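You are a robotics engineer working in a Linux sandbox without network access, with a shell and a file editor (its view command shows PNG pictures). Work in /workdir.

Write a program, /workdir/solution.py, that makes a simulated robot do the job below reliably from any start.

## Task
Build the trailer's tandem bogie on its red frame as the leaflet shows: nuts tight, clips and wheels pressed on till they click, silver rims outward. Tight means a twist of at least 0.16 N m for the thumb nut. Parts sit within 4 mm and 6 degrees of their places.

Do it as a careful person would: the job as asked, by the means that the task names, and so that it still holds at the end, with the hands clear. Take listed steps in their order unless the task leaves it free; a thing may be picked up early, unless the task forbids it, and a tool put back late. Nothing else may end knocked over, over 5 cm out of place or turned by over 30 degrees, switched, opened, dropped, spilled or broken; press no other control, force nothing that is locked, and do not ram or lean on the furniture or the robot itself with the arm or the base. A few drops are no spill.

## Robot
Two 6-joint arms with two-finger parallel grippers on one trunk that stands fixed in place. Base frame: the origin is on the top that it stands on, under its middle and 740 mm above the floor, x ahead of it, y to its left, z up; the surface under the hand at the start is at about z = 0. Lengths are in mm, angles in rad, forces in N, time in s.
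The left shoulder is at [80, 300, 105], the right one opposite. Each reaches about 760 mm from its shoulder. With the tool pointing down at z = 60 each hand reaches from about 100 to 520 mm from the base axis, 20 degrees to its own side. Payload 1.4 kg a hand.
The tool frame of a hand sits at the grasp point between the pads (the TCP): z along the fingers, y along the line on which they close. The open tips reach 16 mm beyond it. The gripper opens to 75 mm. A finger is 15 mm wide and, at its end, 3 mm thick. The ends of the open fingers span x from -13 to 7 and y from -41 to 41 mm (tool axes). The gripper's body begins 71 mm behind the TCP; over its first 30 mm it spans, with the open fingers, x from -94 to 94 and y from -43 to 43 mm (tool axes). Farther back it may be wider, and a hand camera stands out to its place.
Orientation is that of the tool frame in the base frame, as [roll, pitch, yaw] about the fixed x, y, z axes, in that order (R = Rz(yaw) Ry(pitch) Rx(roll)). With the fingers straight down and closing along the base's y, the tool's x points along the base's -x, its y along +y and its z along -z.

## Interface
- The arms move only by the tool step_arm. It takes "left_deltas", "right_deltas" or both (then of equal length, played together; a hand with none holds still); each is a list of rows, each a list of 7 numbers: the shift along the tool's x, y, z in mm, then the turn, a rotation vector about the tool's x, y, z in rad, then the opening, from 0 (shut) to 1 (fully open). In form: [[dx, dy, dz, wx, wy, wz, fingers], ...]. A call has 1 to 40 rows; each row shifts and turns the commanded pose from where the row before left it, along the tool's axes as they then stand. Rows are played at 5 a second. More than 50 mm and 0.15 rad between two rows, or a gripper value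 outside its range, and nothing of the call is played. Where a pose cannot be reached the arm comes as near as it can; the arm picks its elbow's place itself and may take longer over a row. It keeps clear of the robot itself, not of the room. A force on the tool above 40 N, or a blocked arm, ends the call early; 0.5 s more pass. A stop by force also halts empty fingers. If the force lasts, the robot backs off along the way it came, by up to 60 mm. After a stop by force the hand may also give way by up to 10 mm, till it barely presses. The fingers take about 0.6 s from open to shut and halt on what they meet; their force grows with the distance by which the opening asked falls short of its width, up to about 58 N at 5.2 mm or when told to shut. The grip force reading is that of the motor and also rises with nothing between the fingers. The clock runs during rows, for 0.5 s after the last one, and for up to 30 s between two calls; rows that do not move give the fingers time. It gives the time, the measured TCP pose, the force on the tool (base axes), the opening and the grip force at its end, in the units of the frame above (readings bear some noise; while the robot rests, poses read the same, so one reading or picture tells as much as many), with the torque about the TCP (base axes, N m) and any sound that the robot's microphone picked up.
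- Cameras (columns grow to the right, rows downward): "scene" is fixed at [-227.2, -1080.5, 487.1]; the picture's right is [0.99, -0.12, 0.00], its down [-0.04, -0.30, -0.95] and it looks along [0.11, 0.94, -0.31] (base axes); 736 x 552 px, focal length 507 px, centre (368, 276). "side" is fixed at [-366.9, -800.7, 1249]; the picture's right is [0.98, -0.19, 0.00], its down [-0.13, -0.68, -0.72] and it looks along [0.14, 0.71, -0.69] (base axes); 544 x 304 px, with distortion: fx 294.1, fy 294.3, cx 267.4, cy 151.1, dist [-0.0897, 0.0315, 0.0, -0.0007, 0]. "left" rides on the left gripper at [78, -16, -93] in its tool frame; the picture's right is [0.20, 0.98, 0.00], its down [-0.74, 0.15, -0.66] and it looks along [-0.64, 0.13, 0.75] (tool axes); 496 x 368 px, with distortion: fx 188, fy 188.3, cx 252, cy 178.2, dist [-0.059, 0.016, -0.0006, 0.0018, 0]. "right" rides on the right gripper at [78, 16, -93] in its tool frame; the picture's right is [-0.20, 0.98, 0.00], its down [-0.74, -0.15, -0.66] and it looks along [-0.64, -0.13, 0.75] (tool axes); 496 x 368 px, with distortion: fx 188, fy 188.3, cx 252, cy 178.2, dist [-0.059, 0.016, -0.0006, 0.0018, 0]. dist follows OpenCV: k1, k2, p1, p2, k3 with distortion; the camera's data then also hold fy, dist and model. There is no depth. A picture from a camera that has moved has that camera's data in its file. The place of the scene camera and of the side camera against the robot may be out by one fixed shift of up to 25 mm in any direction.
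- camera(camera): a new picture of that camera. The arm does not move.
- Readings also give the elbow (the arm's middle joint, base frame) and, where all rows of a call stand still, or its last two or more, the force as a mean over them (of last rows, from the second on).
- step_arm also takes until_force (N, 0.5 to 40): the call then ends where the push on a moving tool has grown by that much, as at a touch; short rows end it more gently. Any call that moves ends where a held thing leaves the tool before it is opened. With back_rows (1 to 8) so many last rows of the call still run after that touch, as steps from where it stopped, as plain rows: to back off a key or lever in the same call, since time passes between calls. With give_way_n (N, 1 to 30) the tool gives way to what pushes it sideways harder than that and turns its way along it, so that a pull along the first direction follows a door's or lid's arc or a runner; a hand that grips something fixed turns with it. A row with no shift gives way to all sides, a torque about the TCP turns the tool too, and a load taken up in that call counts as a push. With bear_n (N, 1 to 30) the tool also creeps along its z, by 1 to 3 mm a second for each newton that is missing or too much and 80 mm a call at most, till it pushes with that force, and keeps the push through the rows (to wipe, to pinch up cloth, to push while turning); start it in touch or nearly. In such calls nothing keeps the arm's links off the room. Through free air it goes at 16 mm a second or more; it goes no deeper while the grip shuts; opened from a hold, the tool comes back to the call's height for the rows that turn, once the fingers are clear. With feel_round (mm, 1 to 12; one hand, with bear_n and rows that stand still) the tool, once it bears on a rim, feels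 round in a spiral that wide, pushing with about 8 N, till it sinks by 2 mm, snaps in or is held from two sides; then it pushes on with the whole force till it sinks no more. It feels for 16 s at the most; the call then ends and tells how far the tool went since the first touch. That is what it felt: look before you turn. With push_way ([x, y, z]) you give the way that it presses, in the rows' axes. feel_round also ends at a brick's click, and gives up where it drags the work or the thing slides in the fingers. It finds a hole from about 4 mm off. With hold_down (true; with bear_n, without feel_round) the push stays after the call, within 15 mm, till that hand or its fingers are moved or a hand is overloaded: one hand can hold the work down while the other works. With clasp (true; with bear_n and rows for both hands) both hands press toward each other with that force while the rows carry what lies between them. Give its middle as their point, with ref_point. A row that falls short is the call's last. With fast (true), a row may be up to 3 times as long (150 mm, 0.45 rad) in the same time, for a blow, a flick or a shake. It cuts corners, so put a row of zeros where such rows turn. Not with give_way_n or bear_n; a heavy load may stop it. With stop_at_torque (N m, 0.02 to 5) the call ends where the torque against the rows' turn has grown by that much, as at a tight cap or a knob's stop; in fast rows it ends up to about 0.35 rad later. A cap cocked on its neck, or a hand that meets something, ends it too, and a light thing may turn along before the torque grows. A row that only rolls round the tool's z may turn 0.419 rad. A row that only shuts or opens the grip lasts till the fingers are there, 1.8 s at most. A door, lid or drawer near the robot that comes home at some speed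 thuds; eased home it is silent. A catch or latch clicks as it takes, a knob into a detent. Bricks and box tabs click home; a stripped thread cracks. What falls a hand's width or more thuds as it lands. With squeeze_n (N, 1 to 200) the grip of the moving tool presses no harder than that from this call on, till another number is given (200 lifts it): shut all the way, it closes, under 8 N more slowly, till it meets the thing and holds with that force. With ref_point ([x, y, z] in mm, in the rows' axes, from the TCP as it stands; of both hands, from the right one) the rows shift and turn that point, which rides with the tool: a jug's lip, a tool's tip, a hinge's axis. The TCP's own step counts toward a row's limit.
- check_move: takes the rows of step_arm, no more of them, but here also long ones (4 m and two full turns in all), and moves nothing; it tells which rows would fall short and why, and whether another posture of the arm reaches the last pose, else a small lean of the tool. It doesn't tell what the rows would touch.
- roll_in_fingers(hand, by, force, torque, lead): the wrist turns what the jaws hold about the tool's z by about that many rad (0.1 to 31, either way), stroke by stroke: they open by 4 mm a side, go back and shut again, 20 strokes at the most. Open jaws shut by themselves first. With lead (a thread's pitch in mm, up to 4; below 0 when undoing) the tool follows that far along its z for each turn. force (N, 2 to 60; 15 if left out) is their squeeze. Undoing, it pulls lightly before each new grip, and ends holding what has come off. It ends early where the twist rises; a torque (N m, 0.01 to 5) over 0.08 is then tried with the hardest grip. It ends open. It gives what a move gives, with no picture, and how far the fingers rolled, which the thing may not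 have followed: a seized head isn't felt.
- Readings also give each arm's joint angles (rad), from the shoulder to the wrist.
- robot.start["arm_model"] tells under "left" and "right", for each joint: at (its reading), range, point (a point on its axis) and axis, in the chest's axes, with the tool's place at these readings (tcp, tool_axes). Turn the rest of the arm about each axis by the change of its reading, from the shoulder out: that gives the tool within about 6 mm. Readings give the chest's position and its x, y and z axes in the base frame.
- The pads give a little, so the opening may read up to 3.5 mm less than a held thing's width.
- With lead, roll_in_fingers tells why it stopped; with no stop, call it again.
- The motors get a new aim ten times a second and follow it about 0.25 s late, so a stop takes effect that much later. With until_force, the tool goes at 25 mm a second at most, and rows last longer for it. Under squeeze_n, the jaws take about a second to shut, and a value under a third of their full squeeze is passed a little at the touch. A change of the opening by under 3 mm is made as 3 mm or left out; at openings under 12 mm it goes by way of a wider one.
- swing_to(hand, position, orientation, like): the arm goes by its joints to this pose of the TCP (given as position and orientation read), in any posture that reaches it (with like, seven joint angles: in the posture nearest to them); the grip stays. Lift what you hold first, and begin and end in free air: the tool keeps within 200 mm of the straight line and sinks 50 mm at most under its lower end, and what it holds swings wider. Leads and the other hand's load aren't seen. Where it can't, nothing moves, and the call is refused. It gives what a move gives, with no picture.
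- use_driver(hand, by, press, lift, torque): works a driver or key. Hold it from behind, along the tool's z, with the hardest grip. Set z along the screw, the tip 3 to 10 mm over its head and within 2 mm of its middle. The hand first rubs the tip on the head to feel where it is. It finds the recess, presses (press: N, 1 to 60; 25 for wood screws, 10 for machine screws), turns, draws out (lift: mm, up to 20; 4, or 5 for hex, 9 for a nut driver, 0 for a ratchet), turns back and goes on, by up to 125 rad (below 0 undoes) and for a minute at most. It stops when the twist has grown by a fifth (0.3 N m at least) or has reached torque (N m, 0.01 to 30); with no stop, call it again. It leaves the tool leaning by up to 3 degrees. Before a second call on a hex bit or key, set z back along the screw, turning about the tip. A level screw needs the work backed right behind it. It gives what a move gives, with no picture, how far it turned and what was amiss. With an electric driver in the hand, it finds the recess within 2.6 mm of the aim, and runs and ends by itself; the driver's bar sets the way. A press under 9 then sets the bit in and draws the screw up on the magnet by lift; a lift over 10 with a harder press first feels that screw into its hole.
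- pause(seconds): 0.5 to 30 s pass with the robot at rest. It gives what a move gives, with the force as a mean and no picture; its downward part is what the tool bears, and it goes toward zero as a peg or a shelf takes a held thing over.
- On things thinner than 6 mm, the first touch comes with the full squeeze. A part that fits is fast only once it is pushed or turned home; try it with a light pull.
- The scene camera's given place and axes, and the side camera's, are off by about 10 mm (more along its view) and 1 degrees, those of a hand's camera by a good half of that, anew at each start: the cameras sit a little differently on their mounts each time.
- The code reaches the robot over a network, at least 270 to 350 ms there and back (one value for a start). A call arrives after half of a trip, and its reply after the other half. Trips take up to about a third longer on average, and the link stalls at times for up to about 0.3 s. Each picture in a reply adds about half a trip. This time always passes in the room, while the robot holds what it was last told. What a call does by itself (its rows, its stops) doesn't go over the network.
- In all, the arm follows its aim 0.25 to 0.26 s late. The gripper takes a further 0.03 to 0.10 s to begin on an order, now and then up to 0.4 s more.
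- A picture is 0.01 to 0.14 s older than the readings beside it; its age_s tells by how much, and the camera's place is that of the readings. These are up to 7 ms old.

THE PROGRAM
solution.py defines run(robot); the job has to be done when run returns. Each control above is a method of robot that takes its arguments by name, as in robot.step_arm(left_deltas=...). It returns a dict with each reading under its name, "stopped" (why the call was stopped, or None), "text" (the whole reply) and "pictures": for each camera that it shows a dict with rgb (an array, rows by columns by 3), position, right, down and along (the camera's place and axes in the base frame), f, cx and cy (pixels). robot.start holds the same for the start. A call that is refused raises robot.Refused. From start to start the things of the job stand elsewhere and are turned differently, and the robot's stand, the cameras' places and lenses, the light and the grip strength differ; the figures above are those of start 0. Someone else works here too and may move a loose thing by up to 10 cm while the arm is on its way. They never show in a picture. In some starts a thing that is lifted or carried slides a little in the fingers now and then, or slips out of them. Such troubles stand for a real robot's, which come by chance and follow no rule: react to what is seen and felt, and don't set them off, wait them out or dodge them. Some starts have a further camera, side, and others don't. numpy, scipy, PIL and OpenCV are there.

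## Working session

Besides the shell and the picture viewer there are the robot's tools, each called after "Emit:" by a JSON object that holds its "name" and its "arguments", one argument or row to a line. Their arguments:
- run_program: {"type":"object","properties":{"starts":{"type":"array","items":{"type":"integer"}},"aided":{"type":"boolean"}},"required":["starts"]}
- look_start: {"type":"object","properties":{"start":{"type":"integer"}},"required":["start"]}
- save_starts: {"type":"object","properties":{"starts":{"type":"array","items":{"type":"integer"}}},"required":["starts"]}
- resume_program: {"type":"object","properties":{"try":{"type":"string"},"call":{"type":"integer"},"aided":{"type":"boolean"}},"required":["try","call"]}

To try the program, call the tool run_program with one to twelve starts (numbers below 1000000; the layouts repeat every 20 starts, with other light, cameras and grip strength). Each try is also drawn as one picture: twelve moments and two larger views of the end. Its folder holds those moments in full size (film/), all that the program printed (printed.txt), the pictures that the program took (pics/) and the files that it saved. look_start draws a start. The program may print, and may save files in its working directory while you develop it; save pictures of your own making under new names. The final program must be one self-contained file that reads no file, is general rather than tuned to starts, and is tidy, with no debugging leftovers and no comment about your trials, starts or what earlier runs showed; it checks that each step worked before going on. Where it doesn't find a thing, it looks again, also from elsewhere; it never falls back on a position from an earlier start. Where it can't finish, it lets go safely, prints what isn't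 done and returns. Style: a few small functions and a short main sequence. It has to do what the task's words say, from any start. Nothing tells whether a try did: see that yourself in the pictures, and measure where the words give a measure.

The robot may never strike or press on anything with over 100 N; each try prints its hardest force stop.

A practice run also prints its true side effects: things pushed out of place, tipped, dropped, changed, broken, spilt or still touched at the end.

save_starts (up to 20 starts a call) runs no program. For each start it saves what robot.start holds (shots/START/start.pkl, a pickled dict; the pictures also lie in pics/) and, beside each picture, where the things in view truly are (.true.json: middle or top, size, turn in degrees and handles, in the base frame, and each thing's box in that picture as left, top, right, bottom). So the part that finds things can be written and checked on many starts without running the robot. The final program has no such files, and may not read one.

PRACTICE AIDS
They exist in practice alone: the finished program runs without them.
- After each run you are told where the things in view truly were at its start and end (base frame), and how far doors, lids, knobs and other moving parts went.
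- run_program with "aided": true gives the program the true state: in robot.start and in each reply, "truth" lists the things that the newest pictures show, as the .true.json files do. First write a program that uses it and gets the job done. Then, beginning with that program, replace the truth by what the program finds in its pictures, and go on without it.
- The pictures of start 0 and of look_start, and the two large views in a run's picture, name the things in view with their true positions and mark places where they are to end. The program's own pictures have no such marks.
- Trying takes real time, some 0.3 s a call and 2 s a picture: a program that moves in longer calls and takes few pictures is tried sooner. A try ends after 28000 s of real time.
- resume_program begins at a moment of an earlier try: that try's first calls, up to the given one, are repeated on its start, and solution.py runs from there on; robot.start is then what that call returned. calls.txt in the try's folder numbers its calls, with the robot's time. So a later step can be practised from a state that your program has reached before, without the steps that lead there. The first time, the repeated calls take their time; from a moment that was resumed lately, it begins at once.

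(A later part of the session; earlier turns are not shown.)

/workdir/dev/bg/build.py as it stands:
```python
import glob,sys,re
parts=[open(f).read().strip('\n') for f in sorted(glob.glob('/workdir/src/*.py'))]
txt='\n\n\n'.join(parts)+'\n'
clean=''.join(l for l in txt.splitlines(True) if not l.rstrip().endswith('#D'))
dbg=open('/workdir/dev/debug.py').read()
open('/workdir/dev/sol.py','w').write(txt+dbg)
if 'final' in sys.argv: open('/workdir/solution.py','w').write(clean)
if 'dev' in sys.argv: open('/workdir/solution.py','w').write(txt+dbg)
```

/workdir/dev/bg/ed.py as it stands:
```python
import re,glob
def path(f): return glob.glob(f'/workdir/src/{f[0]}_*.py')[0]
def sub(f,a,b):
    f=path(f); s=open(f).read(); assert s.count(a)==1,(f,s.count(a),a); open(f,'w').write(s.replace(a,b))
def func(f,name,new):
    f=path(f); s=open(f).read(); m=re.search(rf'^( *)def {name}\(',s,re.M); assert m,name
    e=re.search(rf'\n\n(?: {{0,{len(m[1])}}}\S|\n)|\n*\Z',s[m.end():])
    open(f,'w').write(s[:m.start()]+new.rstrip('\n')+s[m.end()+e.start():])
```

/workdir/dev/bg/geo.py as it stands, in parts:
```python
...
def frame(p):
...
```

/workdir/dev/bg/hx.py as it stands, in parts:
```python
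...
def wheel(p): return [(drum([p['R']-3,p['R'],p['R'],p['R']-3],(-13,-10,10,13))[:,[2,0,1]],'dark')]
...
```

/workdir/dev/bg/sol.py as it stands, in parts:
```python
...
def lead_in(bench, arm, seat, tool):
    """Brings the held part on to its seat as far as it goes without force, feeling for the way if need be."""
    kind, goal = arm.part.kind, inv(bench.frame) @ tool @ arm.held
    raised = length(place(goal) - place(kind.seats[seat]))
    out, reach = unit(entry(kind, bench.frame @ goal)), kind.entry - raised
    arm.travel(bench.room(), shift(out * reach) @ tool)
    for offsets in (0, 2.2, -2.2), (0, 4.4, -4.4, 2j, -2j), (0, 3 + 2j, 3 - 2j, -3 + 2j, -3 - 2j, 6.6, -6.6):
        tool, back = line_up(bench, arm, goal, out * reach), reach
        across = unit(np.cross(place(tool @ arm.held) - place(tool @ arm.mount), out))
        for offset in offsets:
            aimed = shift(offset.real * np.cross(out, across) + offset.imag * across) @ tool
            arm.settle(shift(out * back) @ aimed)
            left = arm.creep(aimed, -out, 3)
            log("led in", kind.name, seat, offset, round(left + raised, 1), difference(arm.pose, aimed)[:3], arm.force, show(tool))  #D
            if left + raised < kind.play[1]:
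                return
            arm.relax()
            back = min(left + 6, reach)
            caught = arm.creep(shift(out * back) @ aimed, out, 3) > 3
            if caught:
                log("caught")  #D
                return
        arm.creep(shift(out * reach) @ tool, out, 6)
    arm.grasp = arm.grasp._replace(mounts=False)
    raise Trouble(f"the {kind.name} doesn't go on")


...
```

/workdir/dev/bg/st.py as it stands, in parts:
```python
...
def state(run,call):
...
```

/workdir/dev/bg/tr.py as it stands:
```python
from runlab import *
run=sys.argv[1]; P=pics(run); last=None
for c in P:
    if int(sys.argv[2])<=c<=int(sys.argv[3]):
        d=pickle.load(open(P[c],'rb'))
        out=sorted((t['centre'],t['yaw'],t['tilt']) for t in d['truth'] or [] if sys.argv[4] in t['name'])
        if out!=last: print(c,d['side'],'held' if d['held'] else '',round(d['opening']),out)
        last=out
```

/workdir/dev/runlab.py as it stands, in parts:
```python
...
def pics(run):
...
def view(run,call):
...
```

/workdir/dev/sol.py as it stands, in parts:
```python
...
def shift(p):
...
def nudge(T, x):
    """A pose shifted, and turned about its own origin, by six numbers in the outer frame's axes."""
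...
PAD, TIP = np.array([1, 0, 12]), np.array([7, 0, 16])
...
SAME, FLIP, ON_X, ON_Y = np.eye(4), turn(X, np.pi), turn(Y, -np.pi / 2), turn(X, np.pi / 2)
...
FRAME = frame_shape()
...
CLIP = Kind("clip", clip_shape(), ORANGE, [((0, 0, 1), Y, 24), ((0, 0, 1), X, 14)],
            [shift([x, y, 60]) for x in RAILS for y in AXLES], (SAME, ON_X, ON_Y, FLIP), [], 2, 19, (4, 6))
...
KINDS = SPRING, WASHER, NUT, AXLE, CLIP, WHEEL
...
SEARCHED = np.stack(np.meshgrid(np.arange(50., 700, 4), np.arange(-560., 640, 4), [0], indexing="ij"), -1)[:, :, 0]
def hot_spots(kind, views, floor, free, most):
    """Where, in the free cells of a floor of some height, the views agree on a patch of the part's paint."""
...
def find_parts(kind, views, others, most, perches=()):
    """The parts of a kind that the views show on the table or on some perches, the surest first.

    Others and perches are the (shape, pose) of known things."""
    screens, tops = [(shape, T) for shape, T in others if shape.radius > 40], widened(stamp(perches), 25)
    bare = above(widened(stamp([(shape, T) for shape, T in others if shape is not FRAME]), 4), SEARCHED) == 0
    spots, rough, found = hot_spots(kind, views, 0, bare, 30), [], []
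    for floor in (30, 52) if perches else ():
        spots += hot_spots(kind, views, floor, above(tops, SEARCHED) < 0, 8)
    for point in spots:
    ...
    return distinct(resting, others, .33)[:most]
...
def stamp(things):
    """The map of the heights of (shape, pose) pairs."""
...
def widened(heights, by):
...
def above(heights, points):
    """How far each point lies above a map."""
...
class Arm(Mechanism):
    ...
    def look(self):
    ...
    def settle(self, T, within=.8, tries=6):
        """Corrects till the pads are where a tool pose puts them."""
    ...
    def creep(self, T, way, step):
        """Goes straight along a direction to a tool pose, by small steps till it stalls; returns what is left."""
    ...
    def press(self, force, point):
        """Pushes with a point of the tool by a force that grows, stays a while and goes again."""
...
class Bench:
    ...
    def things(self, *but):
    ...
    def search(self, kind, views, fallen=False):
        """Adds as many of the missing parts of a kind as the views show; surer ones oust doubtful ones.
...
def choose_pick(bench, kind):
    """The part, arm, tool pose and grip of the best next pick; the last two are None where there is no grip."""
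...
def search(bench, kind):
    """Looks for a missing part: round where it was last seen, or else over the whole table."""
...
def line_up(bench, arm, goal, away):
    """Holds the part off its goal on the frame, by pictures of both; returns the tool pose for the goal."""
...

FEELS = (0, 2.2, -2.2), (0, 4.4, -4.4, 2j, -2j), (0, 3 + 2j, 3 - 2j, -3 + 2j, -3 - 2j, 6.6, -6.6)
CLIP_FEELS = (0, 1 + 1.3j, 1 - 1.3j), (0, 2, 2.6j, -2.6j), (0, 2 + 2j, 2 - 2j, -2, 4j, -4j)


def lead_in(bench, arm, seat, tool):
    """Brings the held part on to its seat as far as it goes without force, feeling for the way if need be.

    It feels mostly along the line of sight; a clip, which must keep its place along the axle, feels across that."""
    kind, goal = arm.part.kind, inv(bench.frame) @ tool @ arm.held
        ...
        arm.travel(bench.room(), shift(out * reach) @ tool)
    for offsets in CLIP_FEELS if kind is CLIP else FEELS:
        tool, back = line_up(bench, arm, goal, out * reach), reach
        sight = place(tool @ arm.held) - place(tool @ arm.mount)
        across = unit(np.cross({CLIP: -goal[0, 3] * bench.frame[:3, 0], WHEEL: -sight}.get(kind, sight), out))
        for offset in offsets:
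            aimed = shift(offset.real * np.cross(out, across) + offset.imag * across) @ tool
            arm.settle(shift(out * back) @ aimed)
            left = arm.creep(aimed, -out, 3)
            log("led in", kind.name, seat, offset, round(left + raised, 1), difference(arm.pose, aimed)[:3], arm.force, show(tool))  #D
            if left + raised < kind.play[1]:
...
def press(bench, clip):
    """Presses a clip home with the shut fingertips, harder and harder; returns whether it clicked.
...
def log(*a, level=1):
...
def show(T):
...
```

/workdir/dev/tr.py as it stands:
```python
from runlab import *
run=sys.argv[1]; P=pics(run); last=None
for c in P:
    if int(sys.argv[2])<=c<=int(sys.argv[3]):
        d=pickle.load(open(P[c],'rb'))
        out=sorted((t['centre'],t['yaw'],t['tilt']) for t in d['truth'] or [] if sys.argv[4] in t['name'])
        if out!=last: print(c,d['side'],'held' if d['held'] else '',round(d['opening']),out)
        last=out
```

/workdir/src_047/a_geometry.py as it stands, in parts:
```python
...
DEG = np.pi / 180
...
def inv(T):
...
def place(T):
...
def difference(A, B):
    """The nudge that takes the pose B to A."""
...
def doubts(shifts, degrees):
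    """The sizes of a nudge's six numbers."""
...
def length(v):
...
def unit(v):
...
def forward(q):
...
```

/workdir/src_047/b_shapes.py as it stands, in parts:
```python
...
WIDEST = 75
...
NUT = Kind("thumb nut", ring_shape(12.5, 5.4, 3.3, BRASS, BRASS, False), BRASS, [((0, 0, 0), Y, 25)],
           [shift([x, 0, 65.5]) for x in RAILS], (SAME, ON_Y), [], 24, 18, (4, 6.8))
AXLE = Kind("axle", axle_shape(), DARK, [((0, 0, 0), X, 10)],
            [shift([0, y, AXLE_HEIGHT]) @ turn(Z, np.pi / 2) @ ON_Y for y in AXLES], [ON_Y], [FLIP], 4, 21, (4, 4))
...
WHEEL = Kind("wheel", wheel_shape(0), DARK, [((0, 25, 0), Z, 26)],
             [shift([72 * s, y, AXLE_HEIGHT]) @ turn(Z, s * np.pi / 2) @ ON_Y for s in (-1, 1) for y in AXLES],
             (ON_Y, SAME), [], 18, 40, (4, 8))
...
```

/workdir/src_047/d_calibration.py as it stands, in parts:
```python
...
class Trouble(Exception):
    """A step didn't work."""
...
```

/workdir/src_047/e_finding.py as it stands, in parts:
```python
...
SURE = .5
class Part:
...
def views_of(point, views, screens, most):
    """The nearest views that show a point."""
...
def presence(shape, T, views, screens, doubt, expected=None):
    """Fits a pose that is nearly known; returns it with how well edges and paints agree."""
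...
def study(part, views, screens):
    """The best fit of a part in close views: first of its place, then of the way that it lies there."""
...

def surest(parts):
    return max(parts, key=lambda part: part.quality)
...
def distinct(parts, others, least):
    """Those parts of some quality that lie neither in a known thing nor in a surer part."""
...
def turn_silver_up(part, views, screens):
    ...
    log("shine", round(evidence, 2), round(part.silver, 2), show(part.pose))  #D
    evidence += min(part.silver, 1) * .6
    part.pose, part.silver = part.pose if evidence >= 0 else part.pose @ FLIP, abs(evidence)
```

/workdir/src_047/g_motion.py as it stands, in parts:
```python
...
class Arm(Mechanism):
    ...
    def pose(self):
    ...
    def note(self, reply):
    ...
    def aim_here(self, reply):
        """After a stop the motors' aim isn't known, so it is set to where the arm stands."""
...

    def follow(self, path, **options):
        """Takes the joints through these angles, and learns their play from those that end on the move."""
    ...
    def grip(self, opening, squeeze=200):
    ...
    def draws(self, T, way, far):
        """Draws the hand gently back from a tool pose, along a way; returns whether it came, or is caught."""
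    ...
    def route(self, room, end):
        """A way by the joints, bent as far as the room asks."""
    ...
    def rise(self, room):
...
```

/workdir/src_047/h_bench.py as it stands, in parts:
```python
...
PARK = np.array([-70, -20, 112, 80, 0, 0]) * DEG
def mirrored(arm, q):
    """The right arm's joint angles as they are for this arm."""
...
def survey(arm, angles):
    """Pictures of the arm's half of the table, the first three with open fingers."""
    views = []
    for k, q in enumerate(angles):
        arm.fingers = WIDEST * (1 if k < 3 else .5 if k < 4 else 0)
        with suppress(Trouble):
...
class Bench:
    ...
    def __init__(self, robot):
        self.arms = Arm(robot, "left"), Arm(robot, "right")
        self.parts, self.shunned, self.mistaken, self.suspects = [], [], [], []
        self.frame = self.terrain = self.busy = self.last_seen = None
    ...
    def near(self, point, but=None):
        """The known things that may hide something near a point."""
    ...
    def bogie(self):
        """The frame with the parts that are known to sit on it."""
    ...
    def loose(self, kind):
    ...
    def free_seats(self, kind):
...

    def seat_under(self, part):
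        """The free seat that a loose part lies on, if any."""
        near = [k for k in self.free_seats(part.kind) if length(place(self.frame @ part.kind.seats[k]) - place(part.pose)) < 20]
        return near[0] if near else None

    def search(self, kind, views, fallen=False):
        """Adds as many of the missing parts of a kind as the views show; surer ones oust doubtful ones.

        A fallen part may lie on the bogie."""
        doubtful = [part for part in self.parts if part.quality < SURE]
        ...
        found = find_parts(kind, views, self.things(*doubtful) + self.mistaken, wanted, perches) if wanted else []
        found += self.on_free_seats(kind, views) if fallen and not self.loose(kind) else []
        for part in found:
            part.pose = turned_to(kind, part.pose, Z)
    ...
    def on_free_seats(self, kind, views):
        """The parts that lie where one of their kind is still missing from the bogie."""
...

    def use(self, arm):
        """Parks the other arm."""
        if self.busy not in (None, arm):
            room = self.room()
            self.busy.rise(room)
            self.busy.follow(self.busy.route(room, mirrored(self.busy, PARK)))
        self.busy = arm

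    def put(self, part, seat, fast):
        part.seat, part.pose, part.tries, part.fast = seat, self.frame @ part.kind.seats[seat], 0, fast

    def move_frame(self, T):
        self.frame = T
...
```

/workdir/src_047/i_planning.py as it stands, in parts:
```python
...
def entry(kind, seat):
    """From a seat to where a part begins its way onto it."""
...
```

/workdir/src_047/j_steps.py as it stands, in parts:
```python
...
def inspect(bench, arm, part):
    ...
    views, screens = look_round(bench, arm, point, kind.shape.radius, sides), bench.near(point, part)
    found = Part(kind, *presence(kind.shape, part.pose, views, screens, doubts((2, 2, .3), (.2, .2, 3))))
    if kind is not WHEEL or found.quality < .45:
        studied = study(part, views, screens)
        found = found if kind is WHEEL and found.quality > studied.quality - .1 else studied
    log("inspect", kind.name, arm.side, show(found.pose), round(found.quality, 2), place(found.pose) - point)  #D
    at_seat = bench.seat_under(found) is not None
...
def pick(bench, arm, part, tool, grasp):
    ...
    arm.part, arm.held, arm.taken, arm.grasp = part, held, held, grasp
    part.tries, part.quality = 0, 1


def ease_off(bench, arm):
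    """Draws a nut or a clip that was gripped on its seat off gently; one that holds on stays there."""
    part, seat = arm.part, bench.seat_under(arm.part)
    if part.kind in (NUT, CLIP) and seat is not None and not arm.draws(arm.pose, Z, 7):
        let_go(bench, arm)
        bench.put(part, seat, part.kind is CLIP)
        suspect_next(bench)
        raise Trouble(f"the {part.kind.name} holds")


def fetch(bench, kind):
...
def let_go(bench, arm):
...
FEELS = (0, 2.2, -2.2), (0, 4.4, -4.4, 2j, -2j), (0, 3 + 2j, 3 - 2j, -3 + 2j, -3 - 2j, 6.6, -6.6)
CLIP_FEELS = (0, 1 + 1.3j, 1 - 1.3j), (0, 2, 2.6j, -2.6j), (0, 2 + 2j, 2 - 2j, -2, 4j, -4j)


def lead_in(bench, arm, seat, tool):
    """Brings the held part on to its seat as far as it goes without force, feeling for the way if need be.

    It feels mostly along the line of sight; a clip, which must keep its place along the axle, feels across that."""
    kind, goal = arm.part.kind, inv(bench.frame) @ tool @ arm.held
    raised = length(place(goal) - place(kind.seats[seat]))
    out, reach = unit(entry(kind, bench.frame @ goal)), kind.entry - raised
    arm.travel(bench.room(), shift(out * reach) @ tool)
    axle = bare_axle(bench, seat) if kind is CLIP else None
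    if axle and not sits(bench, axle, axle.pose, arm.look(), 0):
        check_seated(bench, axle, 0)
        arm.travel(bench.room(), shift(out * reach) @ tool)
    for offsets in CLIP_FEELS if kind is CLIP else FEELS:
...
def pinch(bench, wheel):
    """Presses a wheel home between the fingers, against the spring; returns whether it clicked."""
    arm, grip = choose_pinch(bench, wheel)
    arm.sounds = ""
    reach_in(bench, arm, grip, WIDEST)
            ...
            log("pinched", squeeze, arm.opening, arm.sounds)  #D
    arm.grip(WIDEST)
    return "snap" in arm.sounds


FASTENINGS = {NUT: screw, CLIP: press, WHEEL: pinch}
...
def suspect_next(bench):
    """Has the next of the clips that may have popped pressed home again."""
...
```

```bash
cd /workdir/runs; grep -H " shine " 04[3-7]_start*/log.txt | awk '$4>0 && $3<0.05' | cut -c1-130; echo; grep -h "found wheel" 04[4-7]_start*/log.txt | awk '{print $NF}' | sort -n | awk '{a[NR]=$1} END{for(i=1;i<=NR;i+=int(NR/20)) printf "%s ",a[i]; print ""}'; grep -h "pinched" 04[4-7]_start*/log.txt | awk '{k=$3" "($5==""?"-":$5); n[k]++; s[k]+=$4; if(!(k in mn)||$4<mn[k])mn[k]=$4; if($4>mx[k])mx[k]=$4} END{for(k in n) print k,n[k],s[k]/n[k],mn[k],mx[k]}' | sort
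```

```text
044_start40/log.txt:[964] shine 0.0 2.91 (258.5,-116.1,45.3 yaw 165 z [-0.25, -0.97, -0.0])
045_start43/log.txt:[1170] shine 0.03 3.96 (368.6,115.4,49.7 yaw -6 z [0.1, 0.99, 0.02])
045_start51/log.txt:[1986] shine 0.04 1.33 (204.8,-219.8,50.3 yaw 167 z [-0.23, -0.97, 0.0])
045_start57/log.txt:[1646] shine 0.0 0.83 (331.4,176.7,32.8 yaw 124 z [0.0, 0.0, -1.0])
045_start57/log.txt:[1660] shine -0.76 0.5 (335.8,133.6,36.2 yaw 140 z [-0.0, -0.0, -1.0])
046_start53/log.txt:[1651] shine 0.0 0.8 (289.2,266.0,44.9 yaw 10 z [-0.18, 0.98, 0.0])
047_start71/log.txt:[1646] shine -0.39 4.4 (253.6,154.4,43.7 yaw 1 z [-0.02, 1.0, 0.0])
047_start71/log.txt:[1651] shine -0.4 0.21 (253.6,154.4,43.7 yaw 1 z [-0.02, 1.0, 0.0])
047_start76/log.txt:[1000] shine 0.03 0.89 (381.0,190.2,50.0 yaw -176 z [-0.08, 1.0, -0.0])
047_start77/log.txt:[1535] shine 0.01 3.92 (322.9,159.7,44.9 yaw 7 z [-0.13, 0.99, 0.0])

0.31 0.51 0.68 0.78 0.81 0.9 1.01 1.1 1.19 1.28 1.33 1.58 1.73 1.96 2.16 2.39 2.6 2.91 3.31 3.66 3.92 4.36 
200 - 8 54 54.0 54.0
25 - 84 55.2643 54.2 55.8
25 snap 68 55.4015 54.8 55.9
35 - 8 54.2 54.2 54.2
35 snap 38 55.2211 54.8 55.8
45 - 8 54 54.0 54.0
```

```bash
cd /workdir/dev; python runlab.py 047_start71 1477 1480 1495 1503 1643 1646; python tr.py 047_start71 1470 1700 wheel | cut -c1-260
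```

```text
1473 right  0 [([198.0, -213.0, 50.0], -102.0, 90), ([209.0, -157.0, 50.0], -102.0, 90), ([235.0, 216.0, 50.0], -90.0, 90), ([236.0, 158.0, 50.0], -90.0, 90)]
1496 left  75 [([198.0, -213.0, 50.0], -102.0, 90), ([209.0, -157.0, 50.0], -102.0, 90), ([235.0, 216.0, 50.0], 1.0, 90), ([236.0, 158.0, 50.0], 8.0, 90)]
1509 right  75 [([198.0, -213.0, 50.0], -102.0, 90), ([203.0, -185.0, 11.0], -102.0, 0), ([209.0, -157.0, 50.0], -102.0, 90), ([235.0, 216.0, 50.0], 1.0, 90), ([236.0, 158.0, 50.0], 8.0, 90)]
1513 right  40 [([198.0, -213.0, 50.0], -102.0, 90), ([209.0, -157.0, 50.0], -102.0, 90), ([235.0, 216.0, 50.0], 1.0, 90), ([236.0, 158.0, 50.0], 8.0, 90)]
1533 right held 26 [([209.0, -157.0, 50.0], -165.0, 90), ([235.0, 216.0, 50.0], 1.0, 90), ([236.0, 158.0, 50.0], 8.0, 90), ([431.0, -149.0, 66.0], -28.0, 89)]
1595 right held 26 [([209.0, -157.0, 50.0], -165.0, 90), ([235.0, 216.0, 50.0], 1.0, 90), ([236.0, 158.0, 50.0], 8.0, 90), ([434.0, -148.0, 59.0], -26.0, 90)]
1625 right  75 [([209.0, -157.0, 50.0], -165.0, 90), ([235.0, 216.0, 50.0], 1.0, 90), ([236.0, 158.0, 50.0], 8.0, 90), ([448.0, -116.0, 57.0], -25.0, 90)]
1639 right  75 [([209.0, -157.0, 50.0], -165.0, 90), ([235.0, 216.0, 50.0], 1.0, 90), ([236.0, 158.0, 50.0], 8.0, 90), ([450.0, -114.0, 57.0], -25.0, 90)]
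1643 left  75 [([209.0, -157.0, 50.0], -165.0, 90), ([235.0, 187.0, 11.0], -89.0, 0), ([235.0, 216.0, 50.0], 1.0, 90), ([236.0, 158.0, 50.0], 8.0, 90), ([450.0, -114.0, 57.0], -25.0, 90)]
1646 left  75 [([209.0, -157.0, 50.0], -165.0, 90), ([235.0, 216.0, 50.0], 1.0, 90), ([236.0, 158.0, 50.0], 8.0, 90), ([450.0, -114.0, 57.0], -25.0, 90)]
1649 left  75 [([209.0, -157.0, 50.0], -165.0, 90), ([235.0, 187.0, 11.0], -89.0, 0), ([235.0, 216.0, 50.0], 1.0, 90), ([236.0, 158.0, 50.0], 8.0, 90), ([450.0, -114.0, 57.0], -25.0, 90)]
1651 left  75 [([209.0, -157.0, 50.0], -165.0, 90), ([235.0, 216.0, 50.0], 1.0, 90), ([236.0, 158.0, 50.0], 8.0, 90), ([450.0, -114.0, 57.0], -25.0, 90)]
1670 left held 26 [([209.0, -157.0, 50.0], -165.0, 90), ([235.0, 221.0, 50.0], -3.0, 90), ([428.0, 96.0, 63.0], 155.0, 91), ([450.0, -114.0, 57.0], -25.0, 90)]
1676 left held 26 [([209.0, -157.0, 50.0], -165.0, 90), ([235.0, 221.0, 50.0], -3.0, 90), ([427.0, 98.0, 67.0], 153.0, 90), ([450.0, -114.0, 57.0], -25.0, 90)]
```

View /workdir/dev/v.png

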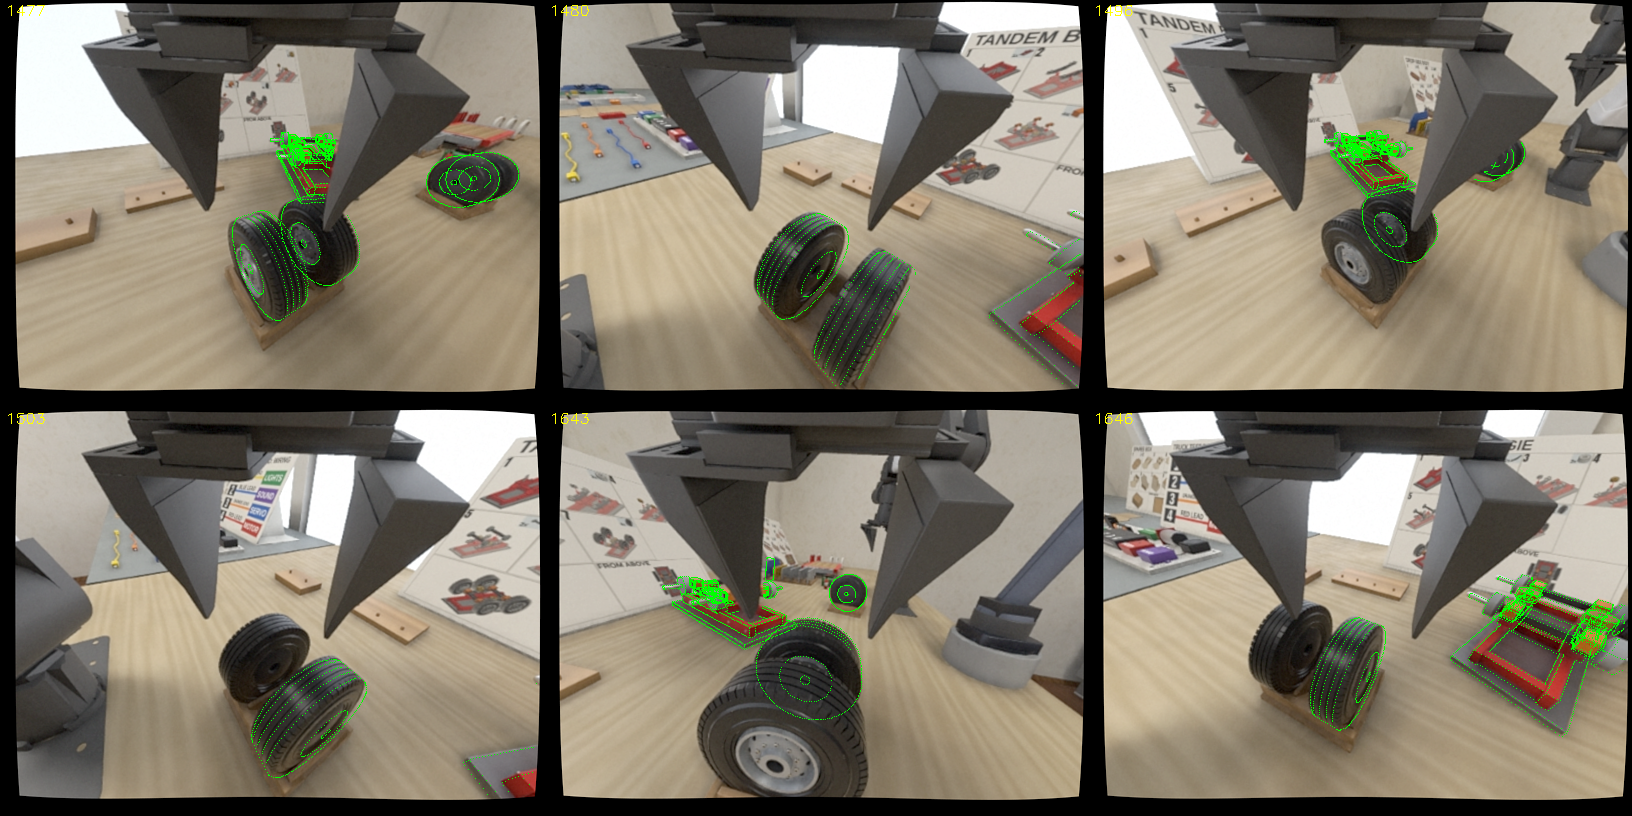

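```bash
cd /workdir/dev; cat st.py; cat > /tmp/e.py <<'E'
from ed import *
# idle arm's aim
sub('g','''    def follow(self, path, **options):''','''    def wake(self):
        """A stop of the other arm changes this one's aim too, so it is set anew after a rest."""
        reply = self.robot.pause(seconds=.5)
        self.note(reply)
        log("wake", self.side, difference(forward(self.read), forward(self.aim))[:3])  #D
        self.aim_here(reply)

    def follow(self, path, **options):''')
func('h','use','''    def use(self, arm):
        """Parks the other arm."""
        if arm is self.busy:
            return
        if self.busy:
            room = self.room()
            self.busy.rise(room)
            self.busy.follow(self.busy.route(room, mirrored(self.busy, PARK)))
        if arm:
            arm.wake()
        self.busy = arm
''')
sub('h','''    views = []
    for k, q in enumerate(angles):''','''    views = []
    arm.wake()
    for k, q in enumerate(angles):''')
# likely places
sub('e','''def surest(parts):''','''def refit(part, views, screens):
    """The fit of a part that is expected in some pose; a wheel that is plainly there needs no study."""
    if part.kind is not WHEEL:
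        return study(part, views, screens)
    found = Part(WHEEL, *presence(WHEEL.shape, part.pose, views, screens, doubts((2, 2, .3), (.2, .2, 3))))
    studied = study(part, views, screens) if found.quality < .45 else found
    return studied if studied.quality > found.quality + .1 else found


def surest(parts):''')
sub('j','''    found = Part(kind, *presence(kind.shape, part.pose, views, screens, doubts((2, 2, .3), (.2, .2, 3))))
    if kind is not WHEEL or found.quality < .45:
        studied = study(part, views, screens)
        found = found if kind is WHEEL and found.quality > studied.quality - .1 else studied
''','''    found = refit(part, views, screens)
''')
sub('h','''        found += self.on_free_seats(kind, views) if fallen and not self.loose(kind) else []
''','''        if fallen:
            seats = [] if self.loose(kind) else self.frame @ kind.seats[self.free_seats(kind)]
            found += self.look_at(kind, [*seats, *(T for other, T in self.homes if other is kind)], views)
''')
func('h','on_free_seats','''    def look_at(self, kind, poses, views):
        """The parts of a kind that are in about these poses."""
        found = []
        for T in poses:
            seeing = views_of(place(T), views, [], 6)
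            found += [refit(Part(kind, T), seeing, self.near(place(T)))] if len(seeing) > 1 else []
            log("likely", kind.name, show(T), len(seeing), [(show(p.pose), round(p.quality, 2)) for p in found[-1:]])  #D
            found = [part for part in found if part.quality > SURE and part.pose[2, 3] > T[2, 3] - 8]
        return distinct(found, [(part.kind.shape, part.pose) for part in self.parts if part.kind is kind], 0)
''')
sub('h','''        A fallen part may lie on the bogie."""''','''        A fallen part may lie on the bogie, or be back where it was taken from."""''')
sub('h','''self.parts, self.shunned, self.mistaken, self.suspects = [], [], [], []''','''self.parts, self.homes, self.shunned, self.mistaken, self.suspects = [], [], [], [], []''')
sub('j','''    part.tries, part.quality = 0, 1
''','''    part.tries, part.quality = 0, 1
    bench.homes.append((kind, part.pose))
''')
sub('e','''    evidence += min(part.silver, 1) * .6''','''    evidence += min(part.silver, 3) * .55''')
# wheels that don't click come off again
func('h','seat_under','''    def seat_under(self, part):
        """The free seat that a loose part lies on, if any."""
        kind, bounds = part.kind, (9, 9, 32) if part.kind is WHEEL else 20
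        offsets = place(inv(self.frame @ kind.seats) @ part.pose)
        return next((k for k in self.free_seats(kind) if length(offsets[k] / bounds) < 1), None)
''')
func('j','ease_off','''def ease_off(bench, arm):
    """Draws a nut, clip or wheel that was gripped on its seat off gently; one that holds on stays there."""
    part, kind, seat = arm.part, arm.part.kind, bench.seat_under(arm.part)
    if kind in FASTENINGS and seat is not None:
        out = unit(entry(kind, bench.frame @ kind.seats[seat]))
        if not arm.draws(arm.pose, out, 36 if kind is WHEEL else 7):
            bench.put(let_go(bench, arm), seat, kind is not NUT)
            suspect_next(bench)
            raise Trouble(f"the {kind.name} holds")
''')
sub('j','''    """Presses a wheel home between the fingers, against the spring; returns whether it clicked."""''','''    """Presses a wheel home between the fingers, against the spring; returns whether it clicked.

    One that fails twice may be the wrong way round, and has to come off."""''')
sub('j','''    arm.grip(WIDEST)
    return "snap" in arm.sounds''','''    arm.grip(WIDEST)
    if "snap" not in arm.sounds and wheel.tries > 1:
        wheel.seat, wheel.silver, wheel.tries = None, 0, 0
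    return "snap" in arm.sounds''')
# axle feels
sub('j','''CLIP_FEELS = (0, 1 + 1.3j, 1 - 1.3j), (0, 2, 2.6j, -2.6j), (0, 2 + 2j, 2 - 2j, -2, 4j, -4j)
''','''CLIP_FEELS = (0, 1 + 1.3j, 1 - 1.3j), (0, 2, 2.6j, -2.6j), (0, 2 + 2j, 2 - 2j, -2, 4j, -4j)
AXLE_FEELS = (0, 2j, -2j), (0, 2, -2, 2 + 2j, 2 - 2j), (0, -2 + 2j, -2 - 2j, 4, -4, 4j, -4j)


def feel(kind, seat, sight, offset):
    """The small move that an offset stands for, in feeling for the way on to a seat.

    Its real part is along the line of sight; but for a clip, which must keep its place along the axle,
    it is outward, and for an axle it is a turn in degrees. Its imaginary part is to the side."""
    out = unit(entry(kind, seat))
    if kind is AXLE:
        return np.r_[offset.imag * np.cross(seat[:3, 2], Z), offset.real * DEG * Z]
    across = unit(np.cross(-sight if kind is WHEEL else sight, out))
    return np.r_[offset.real * np.cross(out, across) + offset.imag * across, 0, 0, 0]
''')
E
PYTHONPATH=.:$PYTHONPATH python /tmp/e.py; grep -n "def nudge" -A8 ../src/a_geometry.py
```

```text
from runlab import *
def state(run,call):
    fs={int(re.findall(r's(\d+)\.pkl',f)[0]):f for f in glob.glob(f'/workdir/runs/{run}/s[0-9]*.pkl')}; c=max(k for k in fs if k<=call)
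    return load_state(fs[c],None)
def hmap(b,c,r=(200,220)):
    H=np.maximum(b.terrain,stamp(b.things())); im=cv2.applyColorMap(np.minimum(H.astype(int)*4,255).astype(np.uint8),cv2.COLORMAP_TURBO)
    if c is None: return im[150:950,100:1400][::-1,::-1].copy()
    i,j=(np.array(c[:2])-MAP_CORNER).astype(int); return im[i-r[0]:i+r[0],j-r[1]:j+r[1]][::-1,::-1].copy()
82:def nudge(T, x):
83-    """A pose shifted, and turned about its own origin, by six numbers in the outer frame's axes."""
84-    return shift(place(T)) @ twist(x) @ shift(-place(T)) @ T
85-
86-
87-def difference(A, B):
88-    """The nudge that takes the pose B to A."""
89-    return np.concatenate([place(A) - place(B), untwist(A @ inv(B))[..., 3:]], -1)
90-
```

```bash
cd /workdir/dev; cat > /tmp/e.py <<'E'
from ed import *
func('j','feel','''def feeling_ways(bench, arm, goal):
    """The two nudges by which the held part feels for its seat: along the line of sight, and across it.

    But a clip, which must keep its place along the axle, goes inward, and an axle turns by degrees."""
    kind, pose = arm.part.kind, bench.frame @ goal
    out, sight = unit(entry(kind, pose)), place(pose) - place(pose @ inv(arm.held) @ arm.mount)
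    along = {CLIP: -goal[0, 3] * bench.frame[:3, 0], AXLE: pose[:3, 2], WHEEL: -sight}.get(kind, sight)
    across = unit(np.cross(along, out))
    return np.r_[0 * Z, DEG * Z] if kind is AXLE else np.r_[np.cross(out, across), 0 * Z], np.r_[across, 0 * Z]
''')
sub('j','''FEELS = (0, 2.2, -2.2), (0, 4.4, -4.4, 2j, -2j), (0, 3 + 2j, 3 - 2j, -3 + 2j, -3 - 2j, 6.6, -6.6)
CLIP_FEELS = (0, 1 + 1.3j, 1 - 1.3j), (0, 2, 2.6j, -2.6j), (0, 2 + 2j, 2 - 2j, -2, 4j, -4j)
AXLE_FEELS = (0, 2j, -2j), (0, 2, -2, 2 + 2j, 2 - 2j), (0, -2 + 2j, -2 - 2j, 4, -4, 4j, -4j)
''','''FEELS = dict.fromkeys(KINDS, [(0, 2.2, -2.2), (0, 4.4, -4.4, 2j, -2j), (0, 3 + 2j, 3 - 2j, -3 + 2j, -3 - 2j, 6.6, -6.6)])
FEELS[CLIP] = [(0, 1 + 1.3j, 1 - 1.3j), (0, 2, 2.6j, -2.6j), (0, 2 + 2j, 2 - 2j, -2, 4j, -4j)]
FEELS[AXLE] = [(0, 2j, -2j), (0, 2, -2, 2 + 2j, 2 - 2j), (0, -2 + 2j, -2 - 2j, 4, -4)]
''')
sub('j','''feeling for the way if need be.

    It feels mostly along the line of sight; a clip, which must keep its place along the axle, feels across that."""''','''feeling for the way if need be."""''')
sub('j','''    for offsets in CLIP_FEELS if kind is CLIP else FEELS:
        tool, back = line_up(bench, arm, goal, out * reach), reach
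        sight = place(tool @ arm.held) - place(tool @ arm.mount)
        across = unit(np.cross({CLIP: -goal[0, 3] * bench.frame[:3, 0], WHEEL: -sight}.get(kind, sight), out))
        for offset in offsets:
            aimed = shift(offset.real * np.cross(out, across) + offset.imag * across) @ tool
            arm.settle(shift(out * back) @ aimed)
            left = arm.creep(aimed, -out, 3)
''','''    for offsets in FEELS[kind]:
        tool, back = line_up(bench, arm, goal, out * reach), reach
        first, second = feeling_ways(bench, arm, goal)
        for offset in offsets:
            aimed = nudge(tool @ arm.held, offset.real * first + offset.imag * second) @ inv(arm.held)
            arm.settle(shift(out * back) @ aimed)
            left = arm.creep(aimed, -out, 3)
            if kind is AXLE and left > kind.play[1]:
                log("stuck", round(left, 1)); arm.look()  #D
                arm.press(-12 * Z, PAD)
                left = arm.creep(aimed, -out, 3)
''')
E
PYTHONPATH=.:$PYTHONPATH python /tmp/e.py; python build.py; python undefined.py sol.py | grep -v "unused local"; cat > /tmp/t.py <<'E'
from st import *
import time
run='047_start71'; b=state(run,1494); P=pics(run); V=[view(run,c) for c in P if 1494<=c<=1503]
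print(len(V),[ (p.kind.name,p.seat) for p in b.loose(WHEEL)])
b0=state(run,1475); home=[p.pose for p in b0.loose(WHEEL) if p.pose[1,3]>190][0]
b.homes=[(WHEEL,home)]
t=time.time(); b.search(WHEEL,V,True); print(time.time()-t,[(show(p.pose),round(p.quality,2),round(p.silver,2)) for p in b.loose(WHEEL)])
b=state(run,1494); others=b.things()
screens=[(s,T) for s,T in others if s.radius>40]
bare = above(widened(stamp([(shape, T) for shape, T in others if shape is not FRAME]), 4), SEARCHED) == 0
sp=hot_spots(WHEEL,V,0,bare,30); print([s.round().tolist() for s in sp if length(s-place(home))<120], len(sp))
print(len(views_of(place(home),V,screens,6)))
E
OMP_NUM_THREADS=1 PYTHONPATH=.:$PYTHONPATH python /tmp/t.py | cut -c1-400
```

```text
unused ['AXLE_HEIGHT', 'PICS', 'os']
4 [('wheel', None), ('wheel', None), ('wheel', None)]
likely wheel (253.1,205.9,50.0 yaw 178 z [0.04, 1.0, 0.0]) 4 [('(253.3,205.6,49.5 yaw 177 z [0.05, 1.0, 0.0])', np.float64(0.45))]
shine 0.0 0 (499.9,-387.2,43.4 yaw 114 z [0.91, 0.41, 0.0])
4.36559796333313 [('(203.4,-219.2,50.0 yaw 166 z [-0.24, -0.97, -0.0])', np.float64(0.69), np.float64(1.0)), ('(217.1,-163.5,50.0 yaw 166 z [-0.24, -0.97, -0.0])', np.float64(0.69), np.float64(3.48)), ('(250.7,148.6,50.0 yaw 178 z [0.04, 1.0, 0.0])', np.float64(0.68), np.float64(4.4)), ('(499.9,-387.2,43.4 yaw 114 z [0.91, 0.41, 0.0])', np.float64(0.63), np.float64(0.0))]
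[[238.0, 216.0, 46.0]] 30
4
```

```bash
cd /workdir/dev; cat > /tmp/t.py <<'E'
from st import *
run='047_start71'; P=pics(run); V=[view(run,c) for c in list(P)[:22]]
d=np.min([length(SEARCHED-place(v.pose)) for v in V],0)
print(d[::15,::20].round().astype(int))
V=[view(run,c) for c in P if 1494<=c<=1503]; print([place(v.pose).round() for v in V])
b=state(run,1494)
for y in (206,209.5,213):
    home=state(run,1475); home=[p.pose for p in home.loose(WHEEL) if p.pose[1,3]>190][0]; home=home.copy(); home[1,3]=y
    for k in range(2):
        p=refit(Part(WHEEL,home),V,b.near(place(home))); print(show(p.pose),p.quality)
p=study(Part(WHEEL,home),V,b.near(place(home))); print(show(p.pose),p.quality)
for v in V: print([ (show(T),round(q,2)) for T,q in [presence(WHEEL.shape,home,[v],b.near(place(home)),doubts((2,2,.3),(.2,.2,3)))]])
E
OMP_NUM_THREADS=1 PYTHONPATH=.:$PYTHONPATH python /tmp/t.py | cut -c1-400
```

```text
[[289 272 278 265 261 282 322 375 322 282 262 265 278 272 288]
 [269 251 258 252 248 270 311 345 311 269 248 251 258 251 268]
 [262 243 250 253 249 271 312 316 311 270 248 252 251 243 261]
 [268 250 257 268 265 285 293 292 291 283 263 266 257 250 267]
 [287 270 277 289 291 287 279 278 277 284 290 286 277 270 287]
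 [317 301 295 279 286 267 265 277 263 264 283 276 291 301 316]
 [339 319 297 282 285 260 258 279 256 258 282 279 294 318 337]
 [349 330 311 296 291 266 265 286 263 265 289 295 309 329 348]
 [369 350 336 322 308 285 284 304 283 284 307 321 334 350 368]
 [397 380 369 350 336 315 314 332 314 315 335 355 367 380 396]
 [431 416 398 378 371 352 351 368 352 352 371 384 403 416 430]]
[array([182., 303., 188.]), array([161., 135., 187.]), array([178., 303., 187.]), array([182., 113., 186.])]
(252.5,209.6,49.7 yaw 179 z [0.01, 1.0, -0.0]) 0.6503119499656882
(252.9,209.5,49.9 yaw 179 z [0.02, 1.0, -0.0]) 0.6360495544953169
(252.7,209.6,49.9 yaw 179 z [0.02, 1.0, -0.0]) 0.6430864113323301
(252.7,209.6,49.9 yaw 179 z [0.02, 1.0, -0.0]) 0.6430864113323301
(252.9,212.8,49.8 yaw 177 z [0.05, 1.0, -0.02]) 0.49149068885992625
(252.9,212.8,49.8 yaw 177 z [0.05, 1.0, -0.02]) 0.49149068885992625
(252.4,209.6,49.5 yaw 179 z [0.01, 1.0, -0.0]) 0.6453920142580932
[('(252.4,213.3,49.8 yaw 176 z [0.06, 1.0, -0.0])', np.float64(0.52))]
[('(253.2,212.3,49.9 yaw 175 z [0.09, 1.0, -0.01])', np.float64(0.55))]
[('(252.4,213.4,49.8 yaw 177 z [0.05, 1.0, -0.0])', np.float64(0.47))]
[('(253.3,213.0,50.0 yaw 177 z [0.05, 1.0, -0.0])', np.float64(0.5))]
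```

```bash
cd /workdir/dev; cat > /tmp/e.py <<'E'
from ed import *
sub('e','if found.quality < .45 else found','if found.quality < SURE else found')
sub('e','''    spots, rough, found = hot_spots(''','''    bare &= np.any([length(SEARCHED - place(view.pose)) < 440 for view in views], 0)
    spots, rough, found = hot_spots(''')
E
PYTHONPATH=.:$PYTHONPATH python /tmp/e.py; python build.py dev; python undefined.py sol.py | grep -v "unused local"; cat > /tmp/t.py <<'E'
from st import *
run='047_start71'; b=state(run,1494); P=pics(run); V=[view(run,c) for c in P if 1494<=c<=1503]
b0=state(run,1475); home=[p.pose for p in b0.loose(WHEEL) if p.pose[1,3]>190][0]
b.homes=[(WHEEL,home)]
b.search(WHEEL,V,True); print([(show(p.pose),round(p.quality,2),round(p.silver,2)) for p in b.loose(WHEEL)])
# pulling a wheel off its seat: is there a plan?
b=state(run,2017); w=[p for p in b.parts if p.kind is WHEEL and p.seat==3][0]; w.seat=None; w.pose=w.pose@FLIP
b.parts=[p for p in b.parts if p.kind is not WHEEL or p.seat is not None or p is w]
print(b.seat_under(w)); r=choose_pick(b,WHEEL); print(r[1].side, None if r[2] is None else show(r[2]), r[3])
arm=b.arms[0]; arm.part=w; arm.held=inv(r[2])@w.pose
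print(feeling_ways(b,arm,WHEEL.seats[3]))
E
OMP_NUM_THREADS=1 PYTHONPATH=.:$PYTHONPATH python /tmp/t.py | cut -c1-400; cat config.json
```

```text
unused ['AXLE_HEIGHT', 'PICS', 'os']
likely wheel (253.1,205.9,50.0 yaw 178 z [0.04, 1.0, 0.0]) 4 [('(252.3,209.6,49.5 yaw 180 z [0.01, 1.0, -0.0])', np.float64(0.64))]
shine -1.27 0 (252.3,209.6,49.5 yaw 180 z [-0.01, -1.0, 0.0])
[('(203.4,-219.2,50.0 yaw 166 z [-0.24, -0.97, -0.0])', np.float64(0.69), np.float64(1.0)), ('(217.1,-163.5,50.0 yaw 166 z [-0.24, -0.97, -0.0])', np.float64(0.69), np.float64(3.48)), ('(250.7,148.6,50.0 yaw 178 z [0.04, 1.0, 0.0])', np.float64(0.68), np.float64(4.4)), ('(252.3,209.6,49.5 yaw 180 z [0.01, 1.0, -0.0])', np.float64(0.64), np.float64(1.27))]
3
choose wheel [[2.9, 60.0, 60.0]] stops 0 [ 0. -5.  0.] 0 1
left (416.0,52.7,91.4 yaw 154 z [0.45, -0.22, -0.87]) Grip(width=np.float64(26.0), mounts=np.True_, slant=0)
(array([-0.78,  0.39, -0.49,  0.  ,  0.  ,  0.  ]), array([ 0.44, -0.22, -0.87,  0.  ,  0.  ,  0.  ]))
{"troubles":16,"calls":2400,"flat":0}
```

```bash
cd /workdir; cp -r src src_048
```

```text
(no output)
```

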